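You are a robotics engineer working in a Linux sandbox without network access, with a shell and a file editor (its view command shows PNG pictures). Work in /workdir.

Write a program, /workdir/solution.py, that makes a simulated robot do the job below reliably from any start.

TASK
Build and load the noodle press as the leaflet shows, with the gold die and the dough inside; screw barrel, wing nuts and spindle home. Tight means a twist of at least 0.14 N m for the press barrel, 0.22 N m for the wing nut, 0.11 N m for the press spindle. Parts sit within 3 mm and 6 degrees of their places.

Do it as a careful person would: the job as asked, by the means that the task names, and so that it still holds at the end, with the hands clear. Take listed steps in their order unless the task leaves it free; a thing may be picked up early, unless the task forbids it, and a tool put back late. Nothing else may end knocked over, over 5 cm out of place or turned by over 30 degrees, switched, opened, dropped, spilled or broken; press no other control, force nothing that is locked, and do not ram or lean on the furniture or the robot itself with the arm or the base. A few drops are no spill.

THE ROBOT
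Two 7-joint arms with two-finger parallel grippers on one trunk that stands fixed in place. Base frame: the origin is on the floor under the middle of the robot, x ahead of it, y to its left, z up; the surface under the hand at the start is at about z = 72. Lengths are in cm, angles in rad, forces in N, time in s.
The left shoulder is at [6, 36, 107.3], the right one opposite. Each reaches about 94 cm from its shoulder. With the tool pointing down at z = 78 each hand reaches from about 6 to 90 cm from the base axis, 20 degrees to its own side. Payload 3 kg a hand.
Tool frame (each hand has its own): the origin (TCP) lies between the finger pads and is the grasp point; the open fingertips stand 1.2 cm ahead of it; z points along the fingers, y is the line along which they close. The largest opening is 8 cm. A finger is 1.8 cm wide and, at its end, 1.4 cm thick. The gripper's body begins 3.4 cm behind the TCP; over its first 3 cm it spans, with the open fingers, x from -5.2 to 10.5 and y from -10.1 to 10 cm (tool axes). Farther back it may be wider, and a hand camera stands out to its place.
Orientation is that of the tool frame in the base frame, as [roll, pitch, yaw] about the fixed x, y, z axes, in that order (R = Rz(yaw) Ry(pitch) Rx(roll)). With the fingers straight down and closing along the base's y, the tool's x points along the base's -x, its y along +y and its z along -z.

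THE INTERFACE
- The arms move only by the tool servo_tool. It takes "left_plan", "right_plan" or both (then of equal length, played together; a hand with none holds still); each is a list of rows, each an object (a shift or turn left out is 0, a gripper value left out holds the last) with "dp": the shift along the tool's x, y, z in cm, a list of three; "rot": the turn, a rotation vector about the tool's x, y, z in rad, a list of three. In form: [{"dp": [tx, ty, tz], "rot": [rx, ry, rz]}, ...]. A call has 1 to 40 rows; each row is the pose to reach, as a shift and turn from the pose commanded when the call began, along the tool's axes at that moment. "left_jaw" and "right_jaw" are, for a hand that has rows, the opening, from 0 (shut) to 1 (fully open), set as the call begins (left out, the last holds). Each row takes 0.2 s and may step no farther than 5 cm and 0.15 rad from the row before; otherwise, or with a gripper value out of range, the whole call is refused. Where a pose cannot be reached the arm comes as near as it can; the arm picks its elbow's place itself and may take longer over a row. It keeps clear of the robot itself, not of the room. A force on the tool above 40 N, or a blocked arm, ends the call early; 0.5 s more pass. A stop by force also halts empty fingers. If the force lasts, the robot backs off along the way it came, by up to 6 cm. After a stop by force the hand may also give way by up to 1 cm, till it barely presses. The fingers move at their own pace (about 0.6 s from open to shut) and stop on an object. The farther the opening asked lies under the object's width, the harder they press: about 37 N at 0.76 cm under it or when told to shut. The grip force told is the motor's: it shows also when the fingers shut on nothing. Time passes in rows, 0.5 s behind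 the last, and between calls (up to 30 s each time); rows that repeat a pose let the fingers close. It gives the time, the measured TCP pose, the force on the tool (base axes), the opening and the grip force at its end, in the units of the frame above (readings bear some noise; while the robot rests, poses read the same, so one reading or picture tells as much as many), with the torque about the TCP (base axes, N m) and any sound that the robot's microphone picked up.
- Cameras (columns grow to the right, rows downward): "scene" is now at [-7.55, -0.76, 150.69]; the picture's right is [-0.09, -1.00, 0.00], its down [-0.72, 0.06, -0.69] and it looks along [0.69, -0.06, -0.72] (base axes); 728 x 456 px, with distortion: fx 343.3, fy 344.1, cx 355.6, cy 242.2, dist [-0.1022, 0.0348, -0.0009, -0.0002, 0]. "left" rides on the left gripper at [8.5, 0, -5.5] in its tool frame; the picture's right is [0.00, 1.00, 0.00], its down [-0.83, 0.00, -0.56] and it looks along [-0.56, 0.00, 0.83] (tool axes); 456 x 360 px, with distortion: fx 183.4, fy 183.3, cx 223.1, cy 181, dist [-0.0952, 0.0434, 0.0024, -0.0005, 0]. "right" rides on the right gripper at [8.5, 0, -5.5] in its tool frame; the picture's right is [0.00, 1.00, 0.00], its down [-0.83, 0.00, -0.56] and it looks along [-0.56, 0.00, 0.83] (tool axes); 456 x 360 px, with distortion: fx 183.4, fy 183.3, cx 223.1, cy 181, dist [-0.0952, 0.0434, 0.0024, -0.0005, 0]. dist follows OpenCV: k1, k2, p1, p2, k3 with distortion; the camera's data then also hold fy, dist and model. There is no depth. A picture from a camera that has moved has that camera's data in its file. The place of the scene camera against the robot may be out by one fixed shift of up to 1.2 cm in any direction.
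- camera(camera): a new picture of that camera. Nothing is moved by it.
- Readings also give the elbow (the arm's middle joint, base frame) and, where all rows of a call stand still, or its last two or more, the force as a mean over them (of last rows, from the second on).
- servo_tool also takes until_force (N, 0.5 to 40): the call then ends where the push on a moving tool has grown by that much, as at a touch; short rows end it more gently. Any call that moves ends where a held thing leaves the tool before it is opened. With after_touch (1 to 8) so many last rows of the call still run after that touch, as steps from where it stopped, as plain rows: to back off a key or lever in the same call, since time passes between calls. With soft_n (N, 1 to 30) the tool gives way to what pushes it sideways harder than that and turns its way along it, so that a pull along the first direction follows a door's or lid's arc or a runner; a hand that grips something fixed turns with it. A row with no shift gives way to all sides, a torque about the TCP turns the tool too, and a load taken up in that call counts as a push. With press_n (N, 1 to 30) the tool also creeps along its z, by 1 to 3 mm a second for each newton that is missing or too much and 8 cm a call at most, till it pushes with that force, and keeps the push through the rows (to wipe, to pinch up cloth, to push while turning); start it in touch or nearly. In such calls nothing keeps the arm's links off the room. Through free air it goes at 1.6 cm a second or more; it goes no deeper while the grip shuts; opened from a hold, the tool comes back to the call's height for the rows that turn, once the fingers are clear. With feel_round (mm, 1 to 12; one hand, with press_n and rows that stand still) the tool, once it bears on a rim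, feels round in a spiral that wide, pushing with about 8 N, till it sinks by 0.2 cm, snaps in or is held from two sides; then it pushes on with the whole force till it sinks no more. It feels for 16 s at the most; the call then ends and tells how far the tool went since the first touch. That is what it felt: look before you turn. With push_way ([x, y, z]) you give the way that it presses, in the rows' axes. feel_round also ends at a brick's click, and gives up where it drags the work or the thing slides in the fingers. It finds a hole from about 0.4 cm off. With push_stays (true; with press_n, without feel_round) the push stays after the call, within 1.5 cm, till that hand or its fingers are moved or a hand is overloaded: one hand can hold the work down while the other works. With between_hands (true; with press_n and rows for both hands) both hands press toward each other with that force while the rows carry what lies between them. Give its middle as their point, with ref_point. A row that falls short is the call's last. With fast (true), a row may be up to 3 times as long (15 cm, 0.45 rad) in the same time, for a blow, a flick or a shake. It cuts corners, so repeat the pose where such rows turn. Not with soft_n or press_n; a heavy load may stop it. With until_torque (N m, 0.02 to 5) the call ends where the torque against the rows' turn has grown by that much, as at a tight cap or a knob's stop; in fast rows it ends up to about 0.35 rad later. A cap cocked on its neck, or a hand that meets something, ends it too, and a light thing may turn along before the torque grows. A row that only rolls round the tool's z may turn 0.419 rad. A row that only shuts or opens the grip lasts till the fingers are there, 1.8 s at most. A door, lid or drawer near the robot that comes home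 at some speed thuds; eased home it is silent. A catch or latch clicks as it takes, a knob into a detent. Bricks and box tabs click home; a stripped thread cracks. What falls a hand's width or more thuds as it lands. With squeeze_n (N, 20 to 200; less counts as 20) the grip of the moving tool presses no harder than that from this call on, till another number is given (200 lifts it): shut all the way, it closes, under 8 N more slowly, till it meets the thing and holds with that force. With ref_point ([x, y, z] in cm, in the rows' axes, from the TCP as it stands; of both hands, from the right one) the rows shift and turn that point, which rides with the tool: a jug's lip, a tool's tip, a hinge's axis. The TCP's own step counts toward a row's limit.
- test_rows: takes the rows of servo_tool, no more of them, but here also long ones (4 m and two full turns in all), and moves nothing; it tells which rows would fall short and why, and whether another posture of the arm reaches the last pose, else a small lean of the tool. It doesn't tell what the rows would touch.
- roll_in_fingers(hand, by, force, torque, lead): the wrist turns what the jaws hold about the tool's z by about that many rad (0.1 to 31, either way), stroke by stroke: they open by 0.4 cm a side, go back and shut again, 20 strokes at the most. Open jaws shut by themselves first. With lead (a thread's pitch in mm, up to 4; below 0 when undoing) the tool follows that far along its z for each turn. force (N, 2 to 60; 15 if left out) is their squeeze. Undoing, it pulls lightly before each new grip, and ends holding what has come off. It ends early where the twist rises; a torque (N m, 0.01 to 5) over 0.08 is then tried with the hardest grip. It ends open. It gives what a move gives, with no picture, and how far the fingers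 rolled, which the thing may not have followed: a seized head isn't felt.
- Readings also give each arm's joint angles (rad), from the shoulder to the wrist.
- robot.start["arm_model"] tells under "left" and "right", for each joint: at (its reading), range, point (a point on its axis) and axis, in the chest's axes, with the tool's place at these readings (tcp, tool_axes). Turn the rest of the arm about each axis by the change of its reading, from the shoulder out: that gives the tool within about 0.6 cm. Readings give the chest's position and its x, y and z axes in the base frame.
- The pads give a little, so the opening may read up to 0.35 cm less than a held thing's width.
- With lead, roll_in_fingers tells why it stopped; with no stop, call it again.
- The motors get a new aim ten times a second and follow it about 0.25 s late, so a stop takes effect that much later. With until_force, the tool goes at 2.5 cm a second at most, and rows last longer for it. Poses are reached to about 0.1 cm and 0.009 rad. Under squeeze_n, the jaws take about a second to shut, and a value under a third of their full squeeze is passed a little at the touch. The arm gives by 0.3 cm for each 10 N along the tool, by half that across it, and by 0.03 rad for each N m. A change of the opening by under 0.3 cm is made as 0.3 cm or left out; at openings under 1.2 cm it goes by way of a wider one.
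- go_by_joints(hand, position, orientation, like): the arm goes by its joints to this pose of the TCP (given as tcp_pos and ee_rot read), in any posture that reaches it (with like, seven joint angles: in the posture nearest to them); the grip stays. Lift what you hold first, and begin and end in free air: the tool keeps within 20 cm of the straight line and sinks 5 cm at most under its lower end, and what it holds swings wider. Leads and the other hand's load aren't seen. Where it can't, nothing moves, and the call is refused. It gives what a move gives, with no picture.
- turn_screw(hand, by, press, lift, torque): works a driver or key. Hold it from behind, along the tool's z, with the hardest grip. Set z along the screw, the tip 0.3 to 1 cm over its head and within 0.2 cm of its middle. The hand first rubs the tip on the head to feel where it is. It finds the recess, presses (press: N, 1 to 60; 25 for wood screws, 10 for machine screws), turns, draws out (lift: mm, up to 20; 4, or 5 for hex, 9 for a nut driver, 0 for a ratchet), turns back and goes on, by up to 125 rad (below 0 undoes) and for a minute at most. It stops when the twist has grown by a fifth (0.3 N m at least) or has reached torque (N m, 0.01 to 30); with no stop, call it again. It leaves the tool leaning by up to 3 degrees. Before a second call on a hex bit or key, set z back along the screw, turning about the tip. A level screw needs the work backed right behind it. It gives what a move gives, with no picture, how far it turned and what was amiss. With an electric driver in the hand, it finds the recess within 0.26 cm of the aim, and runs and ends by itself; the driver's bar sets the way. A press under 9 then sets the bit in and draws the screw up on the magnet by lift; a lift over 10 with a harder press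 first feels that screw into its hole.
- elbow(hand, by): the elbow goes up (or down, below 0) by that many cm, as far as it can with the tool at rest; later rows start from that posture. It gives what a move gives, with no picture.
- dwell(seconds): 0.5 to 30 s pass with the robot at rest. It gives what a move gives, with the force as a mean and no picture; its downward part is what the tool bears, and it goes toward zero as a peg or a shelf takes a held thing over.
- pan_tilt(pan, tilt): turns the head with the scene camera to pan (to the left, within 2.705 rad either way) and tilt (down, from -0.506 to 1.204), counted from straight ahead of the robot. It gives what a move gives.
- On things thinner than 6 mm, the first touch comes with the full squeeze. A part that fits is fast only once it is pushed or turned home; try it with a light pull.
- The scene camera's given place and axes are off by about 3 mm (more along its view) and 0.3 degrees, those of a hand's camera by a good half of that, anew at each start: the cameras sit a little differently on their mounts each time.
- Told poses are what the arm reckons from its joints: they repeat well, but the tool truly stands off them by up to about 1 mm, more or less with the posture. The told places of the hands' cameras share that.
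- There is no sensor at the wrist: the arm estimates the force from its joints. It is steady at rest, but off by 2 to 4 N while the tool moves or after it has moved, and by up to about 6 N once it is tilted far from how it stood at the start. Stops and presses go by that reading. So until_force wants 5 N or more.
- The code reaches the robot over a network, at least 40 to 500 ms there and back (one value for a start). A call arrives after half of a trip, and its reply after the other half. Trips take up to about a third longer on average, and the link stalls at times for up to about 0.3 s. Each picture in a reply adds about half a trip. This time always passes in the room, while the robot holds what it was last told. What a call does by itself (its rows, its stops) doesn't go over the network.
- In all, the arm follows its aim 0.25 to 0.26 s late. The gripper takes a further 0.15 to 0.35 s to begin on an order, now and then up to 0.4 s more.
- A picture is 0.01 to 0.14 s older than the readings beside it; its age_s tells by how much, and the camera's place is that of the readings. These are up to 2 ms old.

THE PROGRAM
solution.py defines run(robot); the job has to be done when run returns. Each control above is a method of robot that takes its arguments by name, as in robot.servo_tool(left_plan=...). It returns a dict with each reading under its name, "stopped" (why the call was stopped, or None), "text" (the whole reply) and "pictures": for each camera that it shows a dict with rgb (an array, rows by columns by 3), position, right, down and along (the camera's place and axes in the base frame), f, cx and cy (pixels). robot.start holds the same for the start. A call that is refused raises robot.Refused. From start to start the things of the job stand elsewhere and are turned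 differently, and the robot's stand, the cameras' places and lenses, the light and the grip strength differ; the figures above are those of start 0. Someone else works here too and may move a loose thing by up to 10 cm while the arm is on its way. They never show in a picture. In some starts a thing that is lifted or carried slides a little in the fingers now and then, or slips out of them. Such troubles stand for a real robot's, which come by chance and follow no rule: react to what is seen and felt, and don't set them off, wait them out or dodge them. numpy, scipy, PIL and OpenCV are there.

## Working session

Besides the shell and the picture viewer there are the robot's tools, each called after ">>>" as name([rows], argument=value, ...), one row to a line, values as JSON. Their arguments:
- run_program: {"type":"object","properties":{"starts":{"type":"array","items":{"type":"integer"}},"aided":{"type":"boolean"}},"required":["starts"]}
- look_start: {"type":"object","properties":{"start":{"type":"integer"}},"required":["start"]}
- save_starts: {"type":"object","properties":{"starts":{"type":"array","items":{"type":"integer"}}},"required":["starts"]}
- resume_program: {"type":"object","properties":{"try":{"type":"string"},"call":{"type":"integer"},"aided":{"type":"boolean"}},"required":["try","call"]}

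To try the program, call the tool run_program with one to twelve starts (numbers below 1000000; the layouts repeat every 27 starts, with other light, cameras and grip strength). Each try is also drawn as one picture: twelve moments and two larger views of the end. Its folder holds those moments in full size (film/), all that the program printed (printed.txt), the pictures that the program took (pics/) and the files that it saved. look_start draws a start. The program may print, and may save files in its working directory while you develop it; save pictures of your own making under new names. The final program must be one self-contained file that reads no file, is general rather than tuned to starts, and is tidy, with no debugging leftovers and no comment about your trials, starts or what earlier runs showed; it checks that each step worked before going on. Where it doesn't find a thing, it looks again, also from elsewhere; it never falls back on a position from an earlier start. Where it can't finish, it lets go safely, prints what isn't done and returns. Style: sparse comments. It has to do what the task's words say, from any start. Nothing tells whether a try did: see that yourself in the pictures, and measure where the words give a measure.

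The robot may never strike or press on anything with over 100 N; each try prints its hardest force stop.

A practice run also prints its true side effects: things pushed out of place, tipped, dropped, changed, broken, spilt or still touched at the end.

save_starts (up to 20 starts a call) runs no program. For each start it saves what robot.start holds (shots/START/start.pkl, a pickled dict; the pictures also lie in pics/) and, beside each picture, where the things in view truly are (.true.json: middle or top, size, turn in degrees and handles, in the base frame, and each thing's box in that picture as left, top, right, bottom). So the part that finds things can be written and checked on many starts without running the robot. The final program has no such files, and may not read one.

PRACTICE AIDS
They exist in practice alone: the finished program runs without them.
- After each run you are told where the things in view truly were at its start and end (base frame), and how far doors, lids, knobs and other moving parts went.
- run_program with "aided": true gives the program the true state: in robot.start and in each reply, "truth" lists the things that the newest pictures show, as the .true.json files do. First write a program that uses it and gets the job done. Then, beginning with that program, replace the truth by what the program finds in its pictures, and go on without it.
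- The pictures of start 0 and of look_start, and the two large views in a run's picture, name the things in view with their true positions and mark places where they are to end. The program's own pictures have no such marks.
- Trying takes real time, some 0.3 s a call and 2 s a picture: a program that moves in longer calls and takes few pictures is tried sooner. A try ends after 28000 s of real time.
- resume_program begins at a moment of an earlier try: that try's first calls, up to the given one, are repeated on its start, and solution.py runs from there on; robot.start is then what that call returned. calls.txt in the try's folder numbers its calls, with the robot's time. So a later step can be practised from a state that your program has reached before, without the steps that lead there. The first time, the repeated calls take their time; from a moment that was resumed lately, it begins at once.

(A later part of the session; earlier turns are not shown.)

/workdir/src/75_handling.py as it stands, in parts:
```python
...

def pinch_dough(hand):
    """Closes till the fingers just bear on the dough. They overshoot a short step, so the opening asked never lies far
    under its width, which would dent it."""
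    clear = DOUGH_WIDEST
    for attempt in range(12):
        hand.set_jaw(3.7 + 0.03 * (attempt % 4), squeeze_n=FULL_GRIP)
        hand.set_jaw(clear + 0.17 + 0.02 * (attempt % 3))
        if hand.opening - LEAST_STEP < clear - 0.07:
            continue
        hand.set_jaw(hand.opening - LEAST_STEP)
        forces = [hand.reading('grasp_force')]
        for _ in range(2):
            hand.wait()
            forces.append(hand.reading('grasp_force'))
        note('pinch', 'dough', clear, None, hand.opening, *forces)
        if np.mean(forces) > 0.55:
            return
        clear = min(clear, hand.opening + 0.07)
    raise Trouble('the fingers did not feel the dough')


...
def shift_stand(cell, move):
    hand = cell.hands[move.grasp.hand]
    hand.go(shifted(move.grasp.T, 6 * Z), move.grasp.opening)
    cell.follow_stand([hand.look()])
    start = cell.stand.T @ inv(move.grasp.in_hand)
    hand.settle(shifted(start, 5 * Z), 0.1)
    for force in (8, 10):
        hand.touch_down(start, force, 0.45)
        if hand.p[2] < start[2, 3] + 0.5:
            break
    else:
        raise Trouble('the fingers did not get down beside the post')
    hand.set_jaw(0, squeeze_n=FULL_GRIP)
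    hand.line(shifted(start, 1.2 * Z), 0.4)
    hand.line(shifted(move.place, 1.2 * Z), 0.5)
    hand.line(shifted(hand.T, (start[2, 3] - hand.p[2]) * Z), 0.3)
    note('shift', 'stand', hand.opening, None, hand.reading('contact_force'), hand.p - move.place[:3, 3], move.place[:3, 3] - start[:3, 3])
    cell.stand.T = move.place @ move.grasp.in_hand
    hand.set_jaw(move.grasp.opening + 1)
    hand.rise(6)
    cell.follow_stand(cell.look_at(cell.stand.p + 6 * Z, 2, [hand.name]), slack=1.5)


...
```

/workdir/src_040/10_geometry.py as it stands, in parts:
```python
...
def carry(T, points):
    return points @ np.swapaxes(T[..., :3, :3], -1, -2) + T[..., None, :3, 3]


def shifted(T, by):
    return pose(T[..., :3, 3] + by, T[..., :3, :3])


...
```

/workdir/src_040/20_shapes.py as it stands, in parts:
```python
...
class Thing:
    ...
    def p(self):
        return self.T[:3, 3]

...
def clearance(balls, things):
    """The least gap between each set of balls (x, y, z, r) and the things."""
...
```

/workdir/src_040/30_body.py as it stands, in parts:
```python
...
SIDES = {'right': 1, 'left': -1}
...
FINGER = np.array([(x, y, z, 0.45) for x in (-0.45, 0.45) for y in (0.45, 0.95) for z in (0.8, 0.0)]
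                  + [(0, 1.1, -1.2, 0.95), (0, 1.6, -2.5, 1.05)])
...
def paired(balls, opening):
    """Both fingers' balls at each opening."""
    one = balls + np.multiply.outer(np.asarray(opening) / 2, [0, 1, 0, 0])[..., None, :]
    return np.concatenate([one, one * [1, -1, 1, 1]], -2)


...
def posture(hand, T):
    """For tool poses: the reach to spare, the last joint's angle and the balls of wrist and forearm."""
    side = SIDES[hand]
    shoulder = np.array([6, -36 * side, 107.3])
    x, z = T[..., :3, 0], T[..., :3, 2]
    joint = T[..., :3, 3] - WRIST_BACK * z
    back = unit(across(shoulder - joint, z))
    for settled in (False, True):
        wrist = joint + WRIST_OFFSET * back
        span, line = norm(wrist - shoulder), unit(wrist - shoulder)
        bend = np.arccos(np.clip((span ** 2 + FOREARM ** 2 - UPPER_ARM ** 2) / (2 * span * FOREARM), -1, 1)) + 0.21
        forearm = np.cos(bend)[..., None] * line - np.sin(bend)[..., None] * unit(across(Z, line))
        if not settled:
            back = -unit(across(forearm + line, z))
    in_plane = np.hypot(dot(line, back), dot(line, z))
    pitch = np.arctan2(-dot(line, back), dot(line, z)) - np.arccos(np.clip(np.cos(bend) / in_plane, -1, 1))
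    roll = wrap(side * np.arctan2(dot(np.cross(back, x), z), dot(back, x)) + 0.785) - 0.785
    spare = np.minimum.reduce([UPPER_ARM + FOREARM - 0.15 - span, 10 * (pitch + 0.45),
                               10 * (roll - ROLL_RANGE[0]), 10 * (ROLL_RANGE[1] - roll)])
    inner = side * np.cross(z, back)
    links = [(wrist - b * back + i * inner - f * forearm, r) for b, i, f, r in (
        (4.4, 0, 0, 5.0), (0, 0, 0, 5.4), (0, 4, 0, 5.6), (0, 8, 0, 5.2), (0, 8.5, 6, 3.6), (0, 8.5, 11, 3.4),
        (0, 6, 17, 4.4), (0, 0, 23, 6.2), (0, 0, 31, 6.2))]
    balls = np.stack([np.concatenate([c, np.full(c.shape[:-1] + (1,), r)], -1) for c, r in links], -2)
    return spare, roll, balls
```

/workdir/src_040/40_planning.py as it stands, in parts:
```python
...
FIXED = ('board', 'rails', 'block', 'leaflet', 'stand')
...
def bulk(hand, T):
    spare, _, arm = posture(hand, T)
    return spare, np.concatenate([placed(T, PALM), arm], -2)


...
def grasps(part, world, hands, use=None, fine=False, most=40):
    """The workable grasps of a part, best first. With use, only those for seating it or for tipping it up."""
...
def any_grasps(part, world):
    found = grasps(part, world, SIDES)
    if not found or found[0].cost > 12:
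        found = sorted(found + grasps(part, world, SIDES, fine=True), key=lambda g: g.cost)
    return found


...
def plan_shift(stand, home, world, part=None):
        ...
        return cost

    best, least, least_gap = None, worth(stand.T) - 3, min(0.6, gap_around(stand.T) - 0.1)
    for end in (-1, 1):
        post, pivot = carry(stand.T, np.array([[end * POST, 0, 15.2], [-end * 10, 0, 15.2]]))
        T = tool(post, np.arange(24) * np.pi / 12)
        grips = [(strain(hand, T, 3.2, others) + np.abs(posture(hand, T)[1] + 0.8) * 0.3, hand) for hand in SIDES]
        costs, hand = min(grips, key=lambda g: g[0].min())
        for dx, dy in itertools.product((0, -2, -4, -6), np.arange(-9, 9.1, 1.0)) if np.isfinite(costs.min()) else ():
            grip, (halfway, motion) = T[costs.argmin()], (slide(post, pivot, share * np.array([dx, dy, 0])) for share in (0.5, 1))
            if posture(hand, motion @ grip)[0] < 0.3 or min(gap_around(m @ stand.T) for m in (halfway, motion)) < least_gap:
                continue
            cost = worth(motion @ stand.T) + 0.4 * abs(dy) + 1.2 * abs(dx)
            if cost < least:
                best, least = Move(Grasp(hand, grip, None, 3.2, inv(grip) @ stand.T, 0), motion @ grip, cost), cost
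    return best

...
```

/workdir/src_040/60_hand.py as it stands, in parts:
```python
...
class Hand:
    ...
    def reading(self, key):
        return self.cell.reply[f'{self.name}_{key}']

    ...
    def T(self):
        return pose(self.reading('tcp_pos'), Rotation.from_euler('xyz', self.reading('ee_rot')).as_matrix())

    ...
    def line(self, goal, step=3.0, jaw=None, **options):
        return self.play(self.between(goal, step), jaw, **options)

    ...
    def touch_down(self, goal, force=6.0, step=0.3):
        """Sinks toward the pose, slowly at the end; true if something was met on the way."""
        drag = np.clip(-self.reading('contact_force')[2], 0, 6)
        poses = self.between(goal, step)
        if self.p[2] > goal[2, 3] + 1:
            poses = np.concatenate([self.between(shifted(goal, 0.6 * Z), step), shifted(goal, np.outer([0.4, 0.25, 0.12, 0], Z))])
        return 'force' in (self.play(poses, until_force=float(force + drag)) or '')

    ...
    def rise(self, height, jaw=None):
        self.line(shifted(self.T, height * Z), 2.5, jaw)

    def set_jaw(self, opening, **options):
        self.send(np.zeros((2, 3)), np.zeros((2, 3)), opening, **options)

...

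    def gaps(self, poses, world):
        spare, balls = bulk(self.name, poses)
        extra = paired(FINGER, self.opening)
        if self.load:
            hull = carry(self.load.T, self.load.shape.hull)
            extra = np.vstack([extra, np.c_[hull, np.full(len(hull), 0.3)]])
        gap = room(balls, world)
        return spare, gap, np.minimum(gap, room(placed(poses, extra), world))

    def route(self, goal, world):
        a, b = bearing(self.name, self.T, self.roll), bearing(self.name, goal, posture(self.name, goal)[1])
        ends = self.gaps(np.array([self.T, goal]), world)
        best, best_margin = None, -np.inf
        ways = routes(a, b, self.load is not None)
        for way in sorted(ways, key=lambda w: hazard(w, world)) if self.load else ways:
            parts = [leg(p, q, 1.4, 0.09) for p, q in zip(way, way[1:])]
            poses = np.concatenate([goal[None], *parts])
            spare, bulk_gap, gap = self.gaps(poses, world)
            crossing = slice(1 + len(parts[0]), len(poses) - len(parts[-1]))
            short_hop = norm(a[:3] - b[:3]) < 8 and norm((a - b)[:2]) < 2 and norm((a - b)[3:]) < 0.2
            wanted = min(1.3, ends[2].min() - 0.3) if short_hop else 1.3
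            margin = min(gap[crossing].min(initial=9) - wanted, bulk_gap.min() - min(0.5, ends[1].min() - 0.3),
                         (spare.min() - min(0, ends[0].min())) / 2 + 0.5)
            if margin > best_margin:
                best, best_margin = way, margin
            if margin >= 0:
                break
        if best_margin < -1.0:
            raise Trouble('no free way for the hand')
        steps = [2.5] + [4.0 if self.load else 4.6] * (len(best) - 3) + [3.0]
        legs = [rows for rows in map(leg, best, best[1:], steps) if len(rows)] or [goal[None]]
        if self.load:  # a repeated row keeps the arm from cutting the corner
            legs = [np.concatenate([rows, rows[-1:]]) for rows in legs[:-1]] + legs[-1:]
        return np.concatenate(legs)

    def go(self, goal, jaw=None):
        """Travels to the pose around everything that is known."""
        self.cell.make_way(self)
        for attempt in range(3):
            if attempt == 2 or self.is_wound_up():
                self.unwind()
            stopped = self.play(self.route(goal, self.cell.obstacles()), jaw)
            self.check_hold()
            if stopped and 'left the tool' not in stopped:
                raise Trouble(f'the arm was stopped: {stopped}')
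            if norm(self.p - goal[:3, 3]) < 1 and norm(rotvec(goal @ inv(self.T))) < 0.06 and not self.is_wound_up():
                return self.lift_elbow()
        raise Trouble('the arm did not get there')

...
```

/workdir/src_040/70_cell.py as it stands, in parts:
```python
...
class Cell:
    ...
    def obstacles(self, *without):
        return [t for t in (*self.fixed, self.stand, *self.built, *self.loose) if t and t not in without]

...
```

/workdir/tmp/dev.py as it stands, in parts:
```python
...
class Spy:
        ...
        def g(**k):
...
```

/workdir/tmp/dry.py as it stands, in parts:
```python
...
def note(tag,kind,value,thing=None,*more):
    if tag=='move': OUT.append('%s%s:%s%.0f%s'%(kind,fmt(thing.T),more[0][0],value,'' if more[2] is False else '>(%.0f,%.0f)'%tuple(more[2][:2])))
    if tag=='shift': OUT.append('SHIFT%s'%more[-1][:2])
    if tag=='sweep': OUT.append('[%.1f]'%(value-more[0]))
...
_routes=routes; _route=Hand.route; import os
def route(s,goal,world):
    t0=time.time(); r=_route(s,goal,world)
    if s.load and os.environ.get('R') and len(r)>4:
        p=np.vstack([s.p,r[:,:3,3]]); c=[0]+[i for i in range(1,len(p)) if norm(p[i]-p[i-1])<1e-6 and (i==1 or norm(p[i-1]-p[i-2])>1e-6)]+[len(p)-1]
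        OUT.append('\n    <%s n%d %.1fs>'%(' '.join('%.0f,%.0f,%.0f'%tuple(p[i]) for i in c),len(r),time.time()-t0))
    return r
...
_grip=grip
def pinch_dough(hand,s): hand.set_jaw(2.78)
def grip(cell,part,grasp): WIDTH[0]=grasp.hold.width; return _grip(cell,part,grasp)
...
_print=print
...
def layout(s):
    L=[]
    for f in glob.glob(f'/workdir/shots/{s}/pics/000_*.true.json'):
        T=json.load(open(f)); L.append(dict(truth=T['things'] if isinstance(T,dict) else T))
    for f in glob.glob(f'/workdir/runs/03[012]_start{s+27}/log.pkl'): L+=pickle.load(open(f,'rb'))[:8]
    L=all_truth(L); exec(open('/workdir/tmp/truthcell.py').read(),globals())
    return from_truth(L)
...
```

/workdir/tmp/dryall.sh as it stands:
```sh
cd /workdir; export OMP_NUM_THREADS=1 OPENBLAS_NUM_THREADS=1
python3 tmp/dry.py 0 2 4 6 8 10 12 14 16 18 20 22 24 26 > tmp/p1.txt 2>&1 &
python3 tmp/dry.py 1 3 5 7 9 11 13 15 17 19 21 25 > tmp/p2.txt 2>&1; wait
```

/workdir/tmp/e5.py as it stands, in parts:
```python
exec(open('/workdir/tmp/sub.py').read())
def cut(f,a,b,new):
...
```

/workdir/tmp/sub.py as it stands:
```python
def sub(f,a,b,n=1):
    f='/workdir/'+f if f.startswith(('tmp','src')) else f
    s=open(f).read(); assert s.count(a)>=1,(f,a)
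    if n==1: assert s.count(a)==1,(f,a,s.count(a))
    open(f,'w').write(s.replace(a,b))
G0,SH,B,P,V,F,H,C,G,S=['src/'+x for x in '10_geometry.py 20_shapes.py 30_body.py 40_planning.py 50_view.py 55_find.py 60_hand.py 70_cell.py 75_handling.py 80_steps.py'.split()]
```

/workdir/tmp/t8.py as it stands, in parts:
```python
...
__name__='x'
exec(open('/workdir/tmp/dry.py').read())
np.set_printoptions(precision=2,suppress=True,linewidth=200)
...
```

```bash
cd /workdir && cat > tmp/e1.py <<'EOF'
exec(open('/workdir/tmp/sub.py').read())
# A
sub(H,'''    def gaps(self, poses, world):
        spare, balls = bulk(self.name, poses)
        extra = paired(FINGER, self.opening)
''','''    def gaps(self, poses, world, jaw):
        spare, balls = bulk(self.name, poses)
        extra = np.vstack([paired(FINGER, opening) for opening in (self.opening, jaw) if opening is not None])
''')
sub(H,'def route(self, goal, world):','def route(self, goal, world, jaw=None):')
sub(H,'self.gaps(np.array([self.T, goal]), world)','self.gaps(np.array([self.T, goal]), world, jaw)')
sub(H,'self.gaps(poses, world)','self.gaps(poses, world, jaw)')
sub(H,'self.route(goal, self.cell.obstacles()), jaw)','self.route(goal, self.cell.obstacles(), jaw), jaw)')
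# B
sub(G,'''    hand.line(shifted(start, 1.2 * Z), 0.4)
    hand.line(shifted(move.place, 1.2 * Z), 0.5)
    hand.line(shifted(hand.T, (start[2, 3] - hand.p[2]) * Z), 0.3)
    note('shift', 'stand', hand.opening, None, hand.reading('contact_force'), hand.p - move.place[:3, 3], move.place[:3, 3] - start[:3, 3])
    cell.stand.T = move.place @ move.grasp.in_hand
    hand.set_jaw(move.grasp.opening + 1)
    hand.rise(6)
''','''    for goal in (start, move.place):
        if hand.opening > 0.9:
            hand.line(shifted(goal, 1.2 * Z), 0.45)
    resting = shifted(hand.T, (start[2, 3] - hand.p[2]) * Z)
    note('shift', 'stand', hand.opening, None, hand.reading('contact_force'), hand.p - move.place[:3, 3], move.place[:3, 3] - start[:3, 3])
    if hand.opening > 0.9:
        hand.touch_down(resting, 14, 0.3)
        hand.set_jaw(move.grasp.opening + 1)
    cell.stand.T = resting @ move.grasp.in_hand
    hand.rise(6)
''')
# C
sub(B,'''    balls = np.stack([np.concatenate([c, np.full(c.shape[:-1] + (1,), r)], -1) for c, r in links], -2)
''','''    doubt = np.clip(0.9 / np.sin(np.abs(pitch).clip(0.15, 1.5)) - 0.9, 0, 4)  # a nearly straight wrist may swivel
    balls = np.stack([np.concatenate([c, (r + doubt)[..., None]], -1) for c, r in links], -2)
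''')
sub(P,'np.arange(-9, 9.1, 1.0)','np.arange(-12, 12.1, 1.0)')
sub('tmp/dry.py','def pinch_dough(hand,s)','def pinch_dough(hand)')
sub('tmp/dry.py','def route(s,goal,world):\n    t0=time.time(); r=_route(s,goal,world)','def route(s,goal,world,jaw=None):\n    t0=time.time(); r=_route(s,goal,world,jaw)')
EOF
python3 tmp/e1.py && cat tmp/dryall.sh && cp tmp/p1.txt tmp/p1_old.txt && cp tmp/p2.txt tmp/p2_old.txt && cat tmp/data.py | head -30 && time bash tmp/dryall.sh; cat tmp/p1.txt tmp/p2.txt | cut -c1-520
```

```text
cd /workdir; export OMP_NUM_THREADS=1 OPENBLAS_NUM_THREADS=1
python3 tmp/dry.py 0 2 4 6 8 10 12 14 16 18 20 22 24 26 > tmp/p1.txt 2>&1 &
python3 tmp/dry.py 1 3 5 7 9 11 13 15 17 19 21 25 > tmp/p2.txt 2>&1; wait
exec(open('/workdir/tmp/lib.py').read())
def load(start,run='032'):
    L=pickle.load(open(f'/workdir/runs/{run}_start{start}/log.pkl','rb'))
    for e in L: e['pic']['rgb']=cv2.imdecode(e['pic']['png'],1)
    return L
def all_truth(L):
    seen=[]
    for e in L:
        for t in e['truth']:
            if (t['name'] in NAMES or 'leaflet' in t['name']) and not any(o['name']==t['name'] and (t['name']!='wing nut' or np.allclose(o['centre'],t['centre'],atol=1)) for o in seen): seen.append(t)
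    return seen
def sheet(ims,cols,path='/workdir/tmp/v.png'):
    h=max(i.shape[0] for i in ims); w=max(i.shape[1] for i in ims)
    rows=-(-len(ims)//cols); S=np.zeros((rows*h,cols*w,3),np.uint8)
    for k,i in enumerate(ims): S[k//cols*h:k//cols*h+i.shape[0],k%cols*w:k%cols*w+i.shape[1]]=i
    cv2.imwrite(path,S[...,::-1])

def views_of(L):
    lens={h:Lens() for h in SIDES}
    V=[View(e['pic'],e['T'],e['opening'],lens[e['hand']]) for e in L]
    for h in SIDES: calibrate([v for v in V[:8] if v.lens is lens[h]])
    return V,lens
def crop(v,things,centre=None,half=None,size=300,draw=True,col=(255,0,255),world=None):
    t=things[0]
    c=v.project((t.p if centre is None else centre)[None])[0]
    if half is None: half=np.abs(v.project(carry(t.T,t.shape.corners))-c).max()*1.25+3
    k=size/2/half
    M=np.array([[-k,0,size/2+k*c[0]],[0,-k,size/2+k*c[1]]])
    im=cv2.warpAffine(v.picture['rgb'],M,(size,size),flags=cv2.INTER_CUBIC)
    if draw:
0 y0 2 off [-1.3 -2. ] -6deg 784s cpu 18s die(87,12):l13>(64,-8) SHIFT[-2. -2.] cup(61,2):r1 bridge(82,24):l0 die(64,-8):r1 barrel(66,-31):r1>(66,-23) barrel(66,-23):r2 [2.3] dough(86,-14):r4>(72,-21) dough(72,-21):r0 piston(75,-12):r3>(75,-17) piston(75,-17):r2 yoke(73,24):l0 nut(65,14):r15>(64,15) nut(64,15):l0 [5.2] nut(56,16):r7>(62,16) nut(62,16):r12>(63,16) nut(63,17):r0 [5.2] spindle(88,-30):r10>(67,-23) spindle(67,-23):r4>(82,-24) spindle(82,-24):r0 [5.3] !!The press is built and loaded.
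2 y0 -3 off [-0. -0.] -0deg 760s cpu 32s SHIFT[ 0. -9.] nut(87,-9):r18>(64,-25) SHIFT[0. 9.] spindle(91,-16):r15>(82,-29) cup(85,-35):r7 bridge(64,15):r4 die(64,14):r1 barrel(74,-32):r2 [2.2] dough(57,-30):r2>(74,-25) dough(74,-25):r0 piston(57,-16):r1>(63,-16) piston(63,-16):r2 yoke(80,18):l5>(66,10) yoke(66,10):r0 nut(63,-1):l16>(63,-2) nut(63,-2):l0 [5.3] nut(64,-25):l14>(63,-25) nut(63,-25):r0 [5.3] spindle(82,-29):r0 [5.3] !!The press is built and loaded.
4 y0 -8 off [-1.4  1. ] 5deg 823s cpu 44s SHIFT[-0. -4.] barrel(89,-12):r17>(65,-24) SHIFT[-2.  5.] nut(87,-4):r30>(61,-34) cup(71,-41):r3>(79,-24) cup(79,-24):r1 barrel(66,-24):r3>(79,-25) bridge(82,14):l17>(66,-20) bridge(66,-20):r0 die(62,0):r2 barrel(79,-25):r2 [2.2] dough(73,-32):r0 piston(57,-26):r1>(63,-25) piston(63,-25):r2 yoke(66,5):r0 nut(60,-16):r7>(65,-23) nut(64,-22):r16>(63,-23) nut(63,-22):r0 [5.3] nut(60,-34):r15>(61,-34) nut(62,-34):r0 [5.2] spindle(62,-9):r2>(65,-19) spindle(66,-20):r4>(82,-34) s
6 y0 -3 off [0. 0.] 0deg 690s cpu 9s cup(67,-18):r1 bridge(82,18):l0 die(69,12):r4 barrel(76,-18):r2 [2.2] dough(65,-39):r0 piston(75,-30):r2 yoke(64,16):l4>(64,-16) yoke(64,-16):r0 nut(64,6):r3>(63,4) nut(63,4):l14>(63,5) nut(63,4):l0 [5.3] nut(59,-36):r28>(60,-32) nut(61,-32):r0 [5.3] spindle(86,-24):r9>(73,-26) spindle(74,-28):r4>(82,-29) spindle(82,-29):r0 [5.2] !!The press is built and loaded.
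8 y0 2 off [-1.3 -2. ] -6deg 751s cpu 24s nut(70,1):l21>(66,0) SHIFT[-2. -2.] cup(70,-26):r1 bridge(82,24):l0 die(73,22):l1 barrel(61,-25):r2 [2.3] dough(85,-36):r3 piston(62,-12):r2 DRAG ('left', array([91. , 19.8, 74.3]), array([ 0.6,  0.1, -0.8]), array([91. , 47.1, 74.3]), array([83.1, 46. , 74.3])) [86.8 41.2 72.6] 128 yoke(87,41):l10>(62,12) yoke(62,12):r0 nut(67,1):l3 [5.2] nut(75,-16):r15>(74,-24) nut(74,-24):r14>(73,-24) nut(74,-24):r0 [5.2] spindle(85,-15):r13>(72,-23) spindle(74,-24):r4>(82,-24) spindle(
10 y0 -3 off [0. 0.] 0deg 722s cpu 16s cup(61,-29):r1 bridge(82,18):l0 die(68,-0):r3 barrel(90,-33):r6>(71,-20) barrel(71,-20):r2 [2.2] dough(61,-10):r0 piston(69,-34):r2 yoke(69,17):l3>(63,-15) yoke(63,-15):r0 nut(64,6):r15>(63,8) nut(63,7):l18>(63,8) nut(63,7):l0 [5.3] nut(59,-36):r19>(62,-32) nut(62,-32):r15>(63,-33) nut(63,-32):r0 [5.3] spindle(76,-30):r7>(72,-29) spindle(72,-29):r4>(82,-29) spindle(82,-29):r0 [5.2] !!The press is built and loaded.
12 y0 -13 off [0. 0.] 0deg 700s cpu 12s nut(68,-15):r10>(64,-36) cup(57,-14):r1>(64,-14) cup(64,-14):r1 bridge(82,8):l16>(64,-18) bridge(64,-16):r0 die(63,-1):r1 barrel(75,-53):r2 [2.3] dough(60,-28):r0 piston(79,-29):r2 yoke(69,8):r8 nut(59,-6):l18>(60,-6) nut(60,-6):r0 [5.2] nut(64,-36):r16>(64,-37) nut(64,-36):r0 [5.2] spindle(85,-50):r5>(73,-39) spindle(74,-39):r4>(82,-39) spindle(82,-39):r0 [5.3] !!The press is built and loaded.
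14 y0 -3 off [0. 0.] 0deg 736s cpu 10s cup(58,-36):r3>(63,-29) cup(63,-29):r1 bridge(82,18):l0 die(63,7):r1 barrel(71,-25):r2 [2.2] dough(74,-32):r0 piston(63,-21):r2 yoke(73,18):l3>(62,10) yoke(62,10):r0 nut(67,-0):l9>(63,2) nut(63,1):r15>(63,1) nut(63,1):l0 [5.3] nut(56,-11):r8>(63,-25) nut(63,-25):r16>(63,-25) nut(63,-25):r0 [5.3] spindle(91,-36):r16>(67,-29) spindle(66,-31):r4>(82,-29) spindle(82,-29):r0 [5.2] !!The press is built and loaded.
16 y0 -8 off [-0. -2.] 0deg 727s cpu 11s SHIFT[-0. -2.] cup(65,-38):r1 bridge(82,14):l11>(62,-5) bridge(62,-5):r0 die(64,9):r1 barrel(80,-39):r2 [2.2] dough(68,-16):r0 piston(75,-33):r2 yoke(73,14):l2>(62,2) yoke(62,2):r0 nut(69,7):r24>(66,7) nut(67,7):r0 [5.2] nut(69,-23):r5>(68,-27) nut(68,-27):r20>(65,-27) nut(66,-27):r0 [5.3] spindle(89,-43):r9>(67,-33) spindle(67,-33):r4>(82,-34) spindle(82,-34):r0 [5.3] !!The press is built and loaded.
18 y0 -3 off [0. 0.] 0deg 703s cpu 16s cup(68,-30):r1 bridge(82,18):l0 die(64,1):r1 barrel(86,-21):r3>(75,-20) barrel(75,-20):r2 [2.2] dough(66,-23):r0 piston(87,-36):r3>(72,-25) piston(72,-25):r2 yoke(73,18):l3>(62,9) yoke(62,9):r0 nut(68,9):r17>(66,8) nut(67,9):l0 [5.3] nut(56,-22):l36>(60,-22) nut(60,-22):r17>(61,-22) nut(62,-22):r0 [5.3] spindle(76,-34):r4>(82,-29) spindle(82,-29):r0 [5.2] !!The press is built and loaded.
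20 y0 -3 off [0. 0.] 0deg 739s cpu 16s cup(82,-37):r2>(74,-29) cup(74,-29):r1 bridge(82,18):l0 yoke(63,14):r9>(74,-27) die(64,14):r1 barrel(56,-6):r2>(64,-0) barrel(64,-0):r2 [2.2] dough(64,-10):r0 piston(89,-23):r8>(64,-15) piston(64,-15):r2 yoke(76,-25):r1 nut(76,12):l18>(63,10) nut(63,10):l13>(63,11) nut(63,10):l0 [5.3] nut(70,-22):r25>(69,-25) nut(70,-25):r0 [5.3] spindle(62,-32):r1>(65,-29) spindle(66,-29):r4>(82,-29) spindle(82,-29):r0 [5.2] !!The press is built and loaded.
22 y0 2 off [-1.3 -2. ] -6deg 762s cpu 12s nut(69,8):l18>(65,7) SHIFT[-2. -2.] cup(79,-32):r3>(72,-26) cup(72,-26):r1 bridge(82,24):l0 die(63,16):r1 barrel(70,-18):r2 [2.3] dough(59,-12):r0 piston(61,-28):r2 yoke(64,23):l2 nut(66,8):r3>(63,8) nut(63,8):l15>(63,8) nut(63,8):l0 [5.2] nut(66,-8):r11>(64,-14) nut(64,-14):r15>(64,-14) nut(64,-14):r0 [5.2] spindle(88,-26):r5>(73,-24) spindle(74,-24):r4>(82,-24) spindle(82,-24):r0 [5.3] !!The press is built and loaded.
24 y0 -8 off [-1.1 -1.9] 8deg 761s cpu 18s SHIFT[-2. -2.] nut(86,-8):r37>(64,3) cup(65,-39):r1 bridge(82,14):l21>(64,-12) bridge(64,-12):r1 die(70,11):l4>(63,-2) die(63,-2):r1 barrel(73,-26):r2 [2.3] dough(61,-8):r0 piston(71,-40):r2 yoke(63,11):r0 nut(64,4):r5>(63,1) nut(63,1):r15>(63,1) nut(63,1):r0 [5.2] nut(62,-16):l15>(63,-17) nut(63,-17):r0 [5.3] spindle(82,-43):r4>(71,-32) spindle(71,-34):r4>(82,-34) spindle(82,-34):r0 [5.3] !!The press is built and loaded.
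26 y0 -8 off [-0. -4.] 0deg 787s cpu 14s SHIFT[-0. -4.] dough(88,-11):r10>(74,-30) cup(58,-40):r1 bridge(82,14):l9>(64,-18) bridge(64,-18):r0 die(66,8):r1 barrel(87,-39):r4>(64,-33) barrel(64,-33):r2 [2.3] dough(74,-30):r0 piston(57,-2):r1>(63,-7) piston(63,-7):r2 yoke(73,14):l3>(62,-12) yoke(62,-12):r0 nut(68,0):l29>(66,1) nut(67,1):r0 [5.3] nut(59,4):l20>(60,4) nut(60,4):r0 [5.3] spindle(76,-48):r2>(63,-34) spindle(63,-34):r4>(82,-34) spindle(82,-34):r0 [5.3] !!The press is built and loaded.
1 y0 -3 off [-1.  -2.9] 8deg 786s cpu 21s SHIFT[-2. -3.] nut(89,6):l25>(63,2) cup(59,-30):r1 bridge(82,18):l9>(64,-20) bridge(64,-20):r0 die(67,6):r1 barrel(87,-36):r4>(67,-23) barrel(67,-23):r2 [2.3] dough(56,-14):r0 piston(59,-8):r2 yoke(64,18):l4>(68,9) yoke(68,9):r0 nut(68,-8):r7>(63,-8) nut(63,-7):r17>(62,-8) nut(62,-7):r0 [5.2] nut(63,1):l14>(63,2) nut(63,1):r0 [5.3] spindle(72,-33):r1>(66,-29) spindle(66,-29):r4>(82,-29) spindle(82,-29):r0 [5.3] !!The press is built and loaded.
3 y0 -3 off [0. 0.] 0deg 711s cpu 18s cup(68,-26):r1 bridge(82,18):l0 die(65,16):r7 barrel(56,-27):r2>(64,-26) barrel(64,-26):r2 [2.2] dough(85,-39):r4 piston(61,-36):r2>(63,-29) piston(63,-29):r2 yoke(67,14):r16>(63,6) yoke(63,9):r0 nut(62,-4):r7>(63,4) nut(63,4):l17>(62,5) nut(62,4):l0 [5.3] nut(68,-11):r17>(65,-20) nut(66,-20):r20>(63,-21) nut(63,-20):r0 [5.3] spindle(61,-12):r4>(82,-29) spindle(82,-29):r0 [5.2] !!The press is built and loaded.
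5 y0 -8 off [-0.9  3.9] -9deg 784s cpu 26s bridge(82,14):l17>(64,-17) SHIFT[-2.  4.] reach-1.0 cup(89,-13):r13>(72,-36) cup(72,-36):r1 bridge(64,-17):r0 die(87,14):l9>(64,-18) die(64,-18):r1 barrel(60,-1):r2 [2.3] dough(61,-11):r0 piston(69,-24):r2 yoke(63,10):r3>(68,-22) yoke(68,-22):r0 nut(67,-0):l16>(62,-1) nut(63,-1):l16>(64,-0) nut(64,-1):l0 [5.3] nut(76,15):l7>(63,8) nut(63,8):r16>(63,8) nut(63,8):r0 [5.2] spindle(85,-45):r3>(82,-34) spindle(82,-34):r0 [5.2] !!The press is built and loaded.
7 y0 -8 off [-0.9 -3.9] 9deg 68s cpu 39s SHIFT[-2. -4.] !!preparation: there is no way to take the nut !!preparation: there is no way to take the nut !!preparation: there is no way to take the nut needs survey
9 y0 -3 off [0. 0.] 0deg 695s cpu 9s cup(60,-10):r1 bridge(83,17):l8 die(69,12):r6 barrel(89,-34):r5>(75,-20) barrel(75,-20):r2 [2.2] dough(58,-31):r0 piston(68,-14):r2 yoke(65,16):r2 nut(71,18):l6>(63,13) nut(63,13):l18>(62,13) nut(62,13):l0 [5.3] nut(72,-31):r2>(67,-30) nut(67,-31):r14>(68,-30) nut(68,-31):r0 [5.3] spindle(80,-38):r1>(72,-28) spindle(72,-28):r4>(82,-29) spindle(82,-29):r0 [5.2] !!The press is built and loaded.
11 y0 -3 off [-1.9 -3.7] 17deg 784s cpu 22s SHIFT[-4. -4.] die(87,4):l16>(63,-10) barrel(89,-15):r19>(67,-17) cup(71,-30):r1 bridge(82,18):l6>(62,4) bridge(62,4):r0 die(63,-10):r2 barrel(67,-16):r2 [2.2] dough(58,-23):r0 piston(76,-21):r3 yoke(73,18):l2>(62,9) yoke(62,9):r0 nut(69,11):r24>(66,12) nut(67,12):r0 [5.2] nut(82,-20):r16>(62,-16) nut(62,-16):l14>(63,-16) nut(63,-16):r0 [5.3] spindle(69,-23):r1>(66,-23) spindle(66,-23):r4>(82,-29) spindle(82,-29):r0 [5.3] !!The press is built and loaded.
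13 y0 -3 off [0. 0.] 0deg 732s cpu 12s cup(73,-34):r1 bridge(80,17):l17>(64,-0) bridge(64,-0):r0 die(89,15):l12>(66,3) die(66,3):r1 barrel(63,-40):r2 [2.2] dough(81,-34):r0 piston(66,-15):r2 yoke(66,18):l3>(63,9) yoke(63,9):r0 nut(64,-5):l17>(64,-5) nut(64,-4):l0 [5.3] nut(76,-24):r5>(74,-28) nut(74,-28):r15>(72,-28) nut(72,-28):r0 [5.3] spindle(62,-27):r1>(65,-27) spindle(66,-28):r4>(82,-29) spindle(82,-29):r0 [5.2] !!The press is built and loaded.
15 y0 -3 off [-2.2  1.8] -15deg 744s cpu 23s SHIFT[-4.  2.] spindle(88,-9):r15>(64,-18) cup(69,-37):r1>(66,-28) cup(66,-28):r1 bridge(82,18):l0 yoke(66,12):l16>(60,1) die(64,14):r1 barrel(84,-22):r5 [2.3] dough(72,-20):r0 piston(84,-42):r3 yoke(60,-2):r0 nut(65,6):r4>(63,6) nut(63,6):l17>(62,6) nut(62,6):l0 [5.3] nut(78,-32):r9>(74,-29) nut(74,-29):r15>(72,-30) nut(72,-29):r0 [5.2] spindle(64,-16):r4>(82,-29) spindle(82,-29):r0 [5.2] !!The press is built and loaded.
17 y0 -8 off [-0. -2.] 0deg 708s cpu 16s SHIFT[-0. -2.] cup(64,-31):r1 bridge(82,14):l15>(66,-1) bridge(66,-1):r0 die(66,3):r1 barrel(69,-40):r2 [2.2] dough(61,-16):r0 piston(76,-27):r2 yoke(64,11):r2 nut(68,-9):l17>(66,-9) nut(67,-9):r0 [5.2] nut(77,-32):r5>(70,-31) nut(70,-31):r15>(69,-32) nut(70,-31):r0 [5.3] spindle(86,-29):r12>(70,-32) spindle(70,-34):r4>(82,-34) spindle(82,-34):r0 [5.3] !!The press is built and loaded.
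19 y0 -3 off [-2.3  0.8] -14deg 726s cpu 24s SHIFT[-4.  1.] nut(87,-12):r20>(68,-30) cup(82,-24):r1 bridge(82,18):l0 die(67,-1):r4>(63,1) die(63,1):r1 barrel(80,-39):r2 [2.2] dough(70,-43):r0 piston(65,-8):r4 yoke(73,18):l0 nut(90,12):l27>(64,8) nut(64,9):l17>(63,9) nut(63,9):l0 [5.3] nut(68,-31):r16>(68,-31) nut(68,-31):r0 [5.2] spindle(63,-17):r1>(65,-22) spindle(66,-22):r4>(82,-29) spindle(82,-29):r0 [5.2] !!The press is built and loaded.
21 y0 -3 off [-0.9 -3.9] 9deg 835s cpu 51s cup(79,-18):r2>(72,-28) SHIFT[-2. -6.] spindle(87,-7):r13>(64,-0) SHIFT[0. 2.] cup(72,-28):r1 bridge(82,18):l22>(66,-23) bridge(66,-23):r0 die(66,13):r3 barrel(66,-7):r2 [2.3] dough(67,-14):r0 piston(89,-33):r7>(74,-25) piston(73,-25):r2 yoke(73,18):l11>(66,13) yoke(66,13):r0 nut(64,8):l8>(63,13) nut(63,13):r16>(63,13) nut(63,13):r0 [5.3] nut(63,-15):r5>(63,-23) nut(63,-23):r16>(63,-24) nut(63,-23):r0 [5.3] spindle(64,-0):r4>(82,-29) spindle(82,-29):r0 [5.2] !!The press is
25 y0 -3 off [0. 0.] 0deg 747s cpu 16s nut(73,-16):r20>(65,-14) cup(62,-28):r1 bridge(82,18):l0 die(65,16):r6 barrel(72,-28):r2 [2.2] dough(72,-39):r14>(72,-29) dough(72,-29):r0 piston(88,-36):r4>(72,-29) piston(72,-29):r2 yoke(63,19):l13>(61,-18) yoke(63,-25):r0 nut(64,6):r3>(63,4) nut(63,4):l13>(63,5) nut(63,4):l0 [5.3] nut(66,-13):r20>(63,-14) nut(63,-13):r0 [5.3] spindle(82,-16):r2>(69,-21) spindle(70,-19):r4>(82,-29) spindle(82,-29):r0 [5.2] !!The press is built and loaded.
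real	4m37.633s
user	8m41.403s
sys	0m3.965s
```

```bash
cd /workdir && grep "^7 " tmp/p2_old.txt | cut -c1-300; grep "^4 \|^24 " tmp/p1_old.txt | cut -c1-200; cat > tmp/t20.py <<'EOF'
import sys
sys.argv,ARGS=sys.argv[:1],sys.argv[1:]
__name__='x'
exec(open('/workdir/tmp/dry.py').read())
import matplotlib
EOF
cat > tmp/t20.py <<'EOF'
import sys
sys.argv,ARGS=sys.argv[:1],sys.argv[1:]
__name__='x'
exec(open('/workdir/tmp/dry.py').read())
def draw(W,path='/workdir/tmp/v.png',extra=()):
    k=11; im=np.full((62*k,110*k,3),255,np.uint8)
    uv=lambda p:np.c_[(45-p[:,1])*k,(108-p[:,0])*k].astype(np.int32)
    for t in list(W)+list(extra):
        for s in t.shape.solids:
            cv2.polylines(im,[cv2.convexHull(uv(carry(t.T,s.corners)))],True,(0,0,0) if t in W else (0,0,255),1)
        cv2.putText(im,t.kind,tuple(map(int,uv(t.p[None])[0])),0,0.4,(255,0,0))
    for x in range(50,108,10): cv2.putText(im,str(x),(2,(108-x)*k),0,0.4,(0,128,0))
    for y in range(-60,45,10): cv2.putText(im,str(y),((45-y)*k,12),0,0.4,(0,128,0))
    return im
ims=[]
for s in map(int,ARGS):
    W=layout(s); ims.append(draw(W))
    for t in W:
        if t.kind=='nut':
            _print(s,t.p,t.T[:3,2],t.T[:3,0],[ (g.hand,round(g.cost),g.hold.width,g.T[:3,2]) for g in any_grasps(t,[w for w in W if w.kind in FIXED[:4]])[:2]])
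cv2.imwrite('/workdir/tmp/v.png',np.vstack(ims))
EOF
python3 tmp/t20.py 7 24
```

```text
7 y0 -8 off [-0.9 -3.9] 9deg 756s cpu 14s SHIFT[-2. -4.] nut(90,-9):r27>(64,-25) cup(64,-41):r2>(67,-34) cup(67,-34):r1 bridge(82,14):l16>(64,-21) bridge(64,-21):r0 die(63,-4):r1 barrel(85,-24):r6 [2.3] dough(58,-31):r0 piston(57,-20):r1>(62,-17) piston(62,-17):r2 yoke(65,4):r0 nut(64,-25):r4>(64,-2
4 y0 -8 off [-1.4  1. ] 5deg 812s cpu 34s SHIFT[-0. -4.] barrel(89,-12):r13>(66,-24) SHIFT[-2.  5.] nut(87,-4):r27>(61,6) cup(71,-41):r2>(64,-34) cup(64,-34):r1 barrel(66,-24):r3>(64,-36) bridge(82,14
24 y0 -8 off [-1.1 -1.9] 8deg 758s cpu 19s SHIFT[-2. -2.] nut(86,-8):r35>(64,3) cup(65,-39):r1 bridge(82,14):l21>(64,-12) bridge(64,-12):r1 die(70,11):l4>(63,-2) die(63,-2):r1 barrel(73,-26):r2 [2.3] 
7 [89.7 -9.3 72.8] [-0.2  1.   0. ] [-1.  -0.2  0. ] [('right', 11, 1.56, array([ 0.6,  0.1, -0.8])), ('right', 11, 1.56, array([ 0.6,  0.2, -0.8]))]
7 [56.5  8.1 72.8] [0.2 1.  0. ] [-1.   0.2  0. ] [('right', 2, 1.56, array([ 0.,  0., -1.])), ('right', 2, 1.56, array([ 0.,  0., -1.]))]
24 [86.1 -7.9 73.4] [ 1.  -0.2  0. ] [0.2 0.9 0.3] [('right', 10, 1.56, array([ 0.2,  0.6, -0.7])), ('right', 10, 1.56, array([ 0.3,  0.6, -0.7]))]
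24 [ 62.5 -16.3  73.4] [-0.5  0.9  0. ] [-0.8 -0.4  0.3] [('right', 2, 1.56, array([ 0.,  0., -1.])), ('left', 2, 1.56, array([ 0.,  0., -1.]))]
```

View /workdir/tmp/v.png

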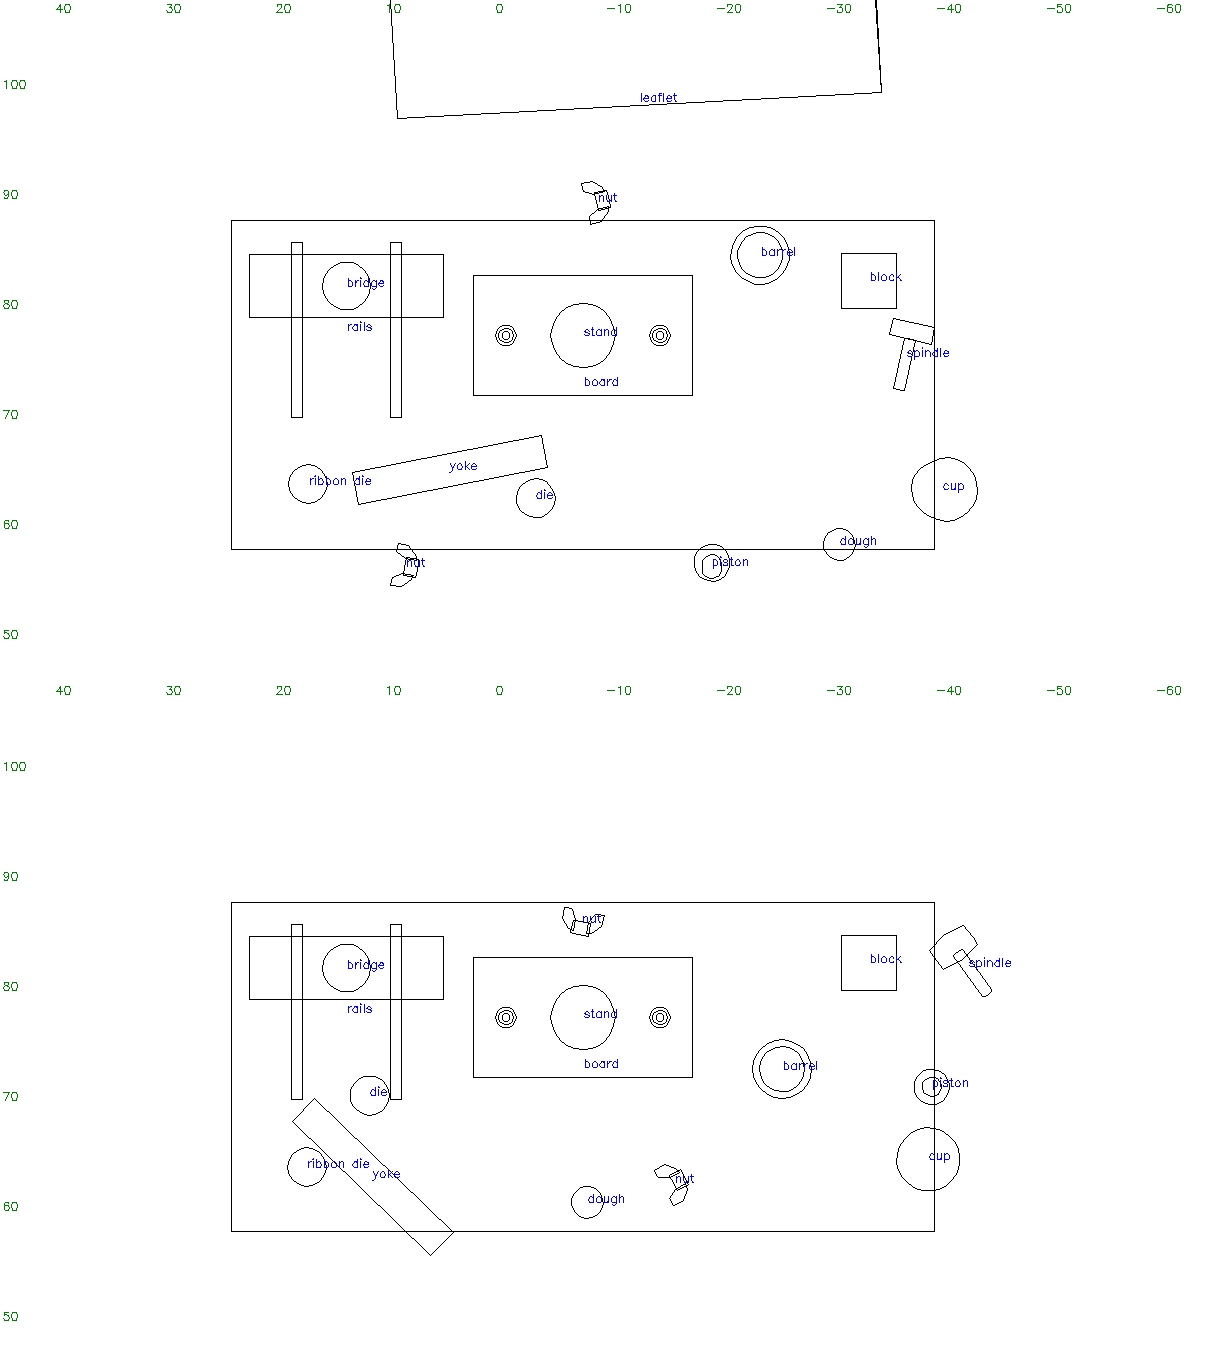

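```bash
cd /workdir && cat > tmp/t21.py <<'EOF'
import sys
sys.argv,ARGS=sys.argv[:1],sys.argv[1:]
__name__='x'
exec(open('/workdir/tmp/dry.py').read())
for s in map(int,ARGS):
    W=layout(s); stand=[t for t in W if t.kind=='stand'][0]
    part=max([t for t in W if t.kind=='nut'],key=lambda t:t.p[0])
    options=grasps(part,[w for w in W if w.kind in FIXED[:4]],SIDES,fine=True,most=700)[:1500]
    balls=np.array([bulk(g.hand,g.T)[1] for g in options]); base=np.array([g.cost for g in options])
    _print(s,part.p,len(options),base.min())
    dys=np.arange(10,-25,-2)
    _print('      ',' '.join('%3d'%d for d in dys))
    for dx in (2,0,-2,-4,-6,-8,-10,-13):
        row=[]
        for dy in dys:
            gap=clearance(balls,[Thing('stand',shifted(stand.T,[dx,dy,0]))])
            c=base+5*(1.5-gap).clip(0)+25*(0.9-gap).clip(0)+100*(gap<0.4)
            row.append('%3d'%c.min() if c.min()<99 else '  .')
        _print('%5d '%dx,' '.join(row))
EOF
python3 tmp/t21.py 7 24 4 2 19 1
```

```text
7 [89.7 -9.3 72.8] 51 10.503520754843812
        10   8   6   4   2   0  -2  -4  -6  -8 -10 -12 -14 -16 -18 -20 -22 -24
    2    .   .   .   .   .   .   .   .   .   .   .   .   .   .  24  12  10  10
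    0   25   .   .   .   .   .   .   .   .   .   .   .   .   .  30  15  10  10
   -2   21   .   .   .   .   .   .   .   .   .   .   .   .   .   .  30  13  10
   -4   37   .   .   .   .   .   .   .   .   .   .   .   .   .   .   .  16  11
   -6   37   .   .   .   .   .   .   .   .   .   .   .   .   .   .   .  20  12
   -8   32  40   .   .   .   .   .   .   .   .   .   .   .   .   .   .  20  12
  -10   29  37  39   .   .   .   .   .   .   .   .   .   .   .   .   .  14  11
  -13   29  29  29  31  37  39  52  52  36  29  31  37  39  52  26  14  11  10
24 [86.1 -7.9 73.4] 669 10.305286630032654
        10   8   6   4   2   0  -2  -4  -6  -8 -10 -12 -14 -16 -18 -20 -22 -24
    2   10  27   .   .   .   .   .   .   .   .   .   .   .  25  17  15  13  13
    0   14   .   .   .   .   .  30  42   .   .   .   .   .  18  15  15  13  13
   -2   15   .   .   .   .   .  35  38   .   .   .   .  23  17  15  15  13  12
   -4   10  15  31   .   .   .   .   .   .   .   .  43  24  20  16  15  14  13
   -6   10  10  15  23   .   .   .   .   .   .   .  50  28  21  17  15  14  12
   -8   10  10  11  15  26   .   .   .   .   .   .  29  37  21  17  15  13  10
  -10   10  10  10  10  14  19  34   .  27  13  10  14  19  20  16  14  11  10
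  -13   10  10  10  10  10  10  10  10  10  10  10  10  10  10  10  10  10  10
4 [87.3 -4.2 73.4] 165 8.719660361499633
        10   8   6   4   2   0  -2  -4  -6  -8 -10 -12 -14 -16 -18 -20 -22 -24
    2    .   .   .   .   .   .   .   .   .   .   .   .  15   8   8   8   8   8
    0    .   .   .   .   .   .   .   .   .   .   .  31   8   8   8   8   8   8
   -2    .   .   .   .   .   .  35   .   .   .   .  16  10   8   8   8   8   8
   -4    .   .   .   .   .   .   .   .   .   .   .  34  16   9   8   8   8   8
   -6    .   .   .   .   .   .   .   .   .   .   .   .  21  12   8   8   8   8
   -8    .   .   .   .   .   .   .   .   .   .   .   .  29  14   8   8   8   8
  -10    .   .   .   .   .   .   .   .   .   .   .   .  29  12   8   8   8   8
  -13   32  46   .   .   .   .   .  32  46   .   .   .  16   9   8   8   8   8
2 [86.9 -9.3 73.4] 677 4.722354891927321
        10   8   6   4   2   0  -2  -4  -6  -8 -10 -12 -14 -16 -18 -20 -22 -24
    2   14  18  18  33   .   .   .   .   .   .   .   .   .   .   .   .  16   6
    0    5  11  12  20   .   .   .   .   .  13  20   .   .   .   .   .  12   7
   -2    4   5   7  17   .   .   .   .   .  29  27   .   .   .   .  23  15  11
   -4    4   7  15  21  30  42   .   .   .   .   .   .   .   .  34  23  18  14
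   -6    6  10  18  20  29  34  51   .   .   .   .   .   .   .  45  31  19  14
   -8    9  17  18  18  23  29  34  58   .   .   .   .   .   .  58  31  19  13
  -10    9  15  18  18  18  23  29  34  41   .   .  38  30  29  34  30  18  11
  -13    6  10  13  16  17  18  16  15  11  13  16  17  18  16  15  11   6   6
19 [89.8 12.4 72.8] 186 15.707289295113762
        10   8   6   4   2   0  -2  -4  -6  -8 -10 -12 -14 -16 -18 -20 -22 -24
    2    .   .   .  31  24  24  18  15  15  15  15  15  15  15  15  15  15  15
    0    .   .  39  24  20  17  15  15  15  15  15  15  15  15  15  15  15  15
   -2    .   .  30  24  23  17  15  15  15  15  15  15  15  15  15  15  15  15
   -4    .  50  29  24  24  17  15  15  15  15  15  15  15  15  15  15  15  15
   -6    .  33  27  24  24  24  15  15  15  15  15  15  15  15  15  15  15  15
   -8   33  28  24  24  24  24  16  15  15  15  15  15  15  15  15  15  15  15
  -10   25  24  24  24  24  24  16  15  15  15  15  15  15  15  15  15  15  15
  -13   24  24  24  24  24  24  15  15  15  15  15  15  15  15  15  15  15  15
1 [88.9  6.3 72.8] 42 13.765358069875049
        10   8   6   4   2   0  -2  -4  -6  -8 -10 -12 -14 -16 -18 -20 -22 -24
    2    .   .   .   .   .   .   .   .  32  15  13  13  13  13  13  13  13  13
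    0    .   .   .   .   .   .   .  31  17  13  13  13  13  13  13  13  13  13
   -2    .   .   .   .   .  35  19  13  13  13  13  13  13  13  13  13  13  13
   -4    .   .   .   .   .   .  24  13  13  13  13  13  13  13  13  13  13  13
   -6    .   .   .   .   .   .   .  17  13  13  13  13  13  13  13  13  13  13
   -8    .   .   .   .   .   .   .  34  14  13  13  13  13  13  13  13  13  13
  -10    .   .   .   .   .   .   .   .  16  13  13  13  13  13  13  13  13  13
  -13    .   .   .   .   .   .   .  43  16  13  13  13  13  13  13  13  13  13
```

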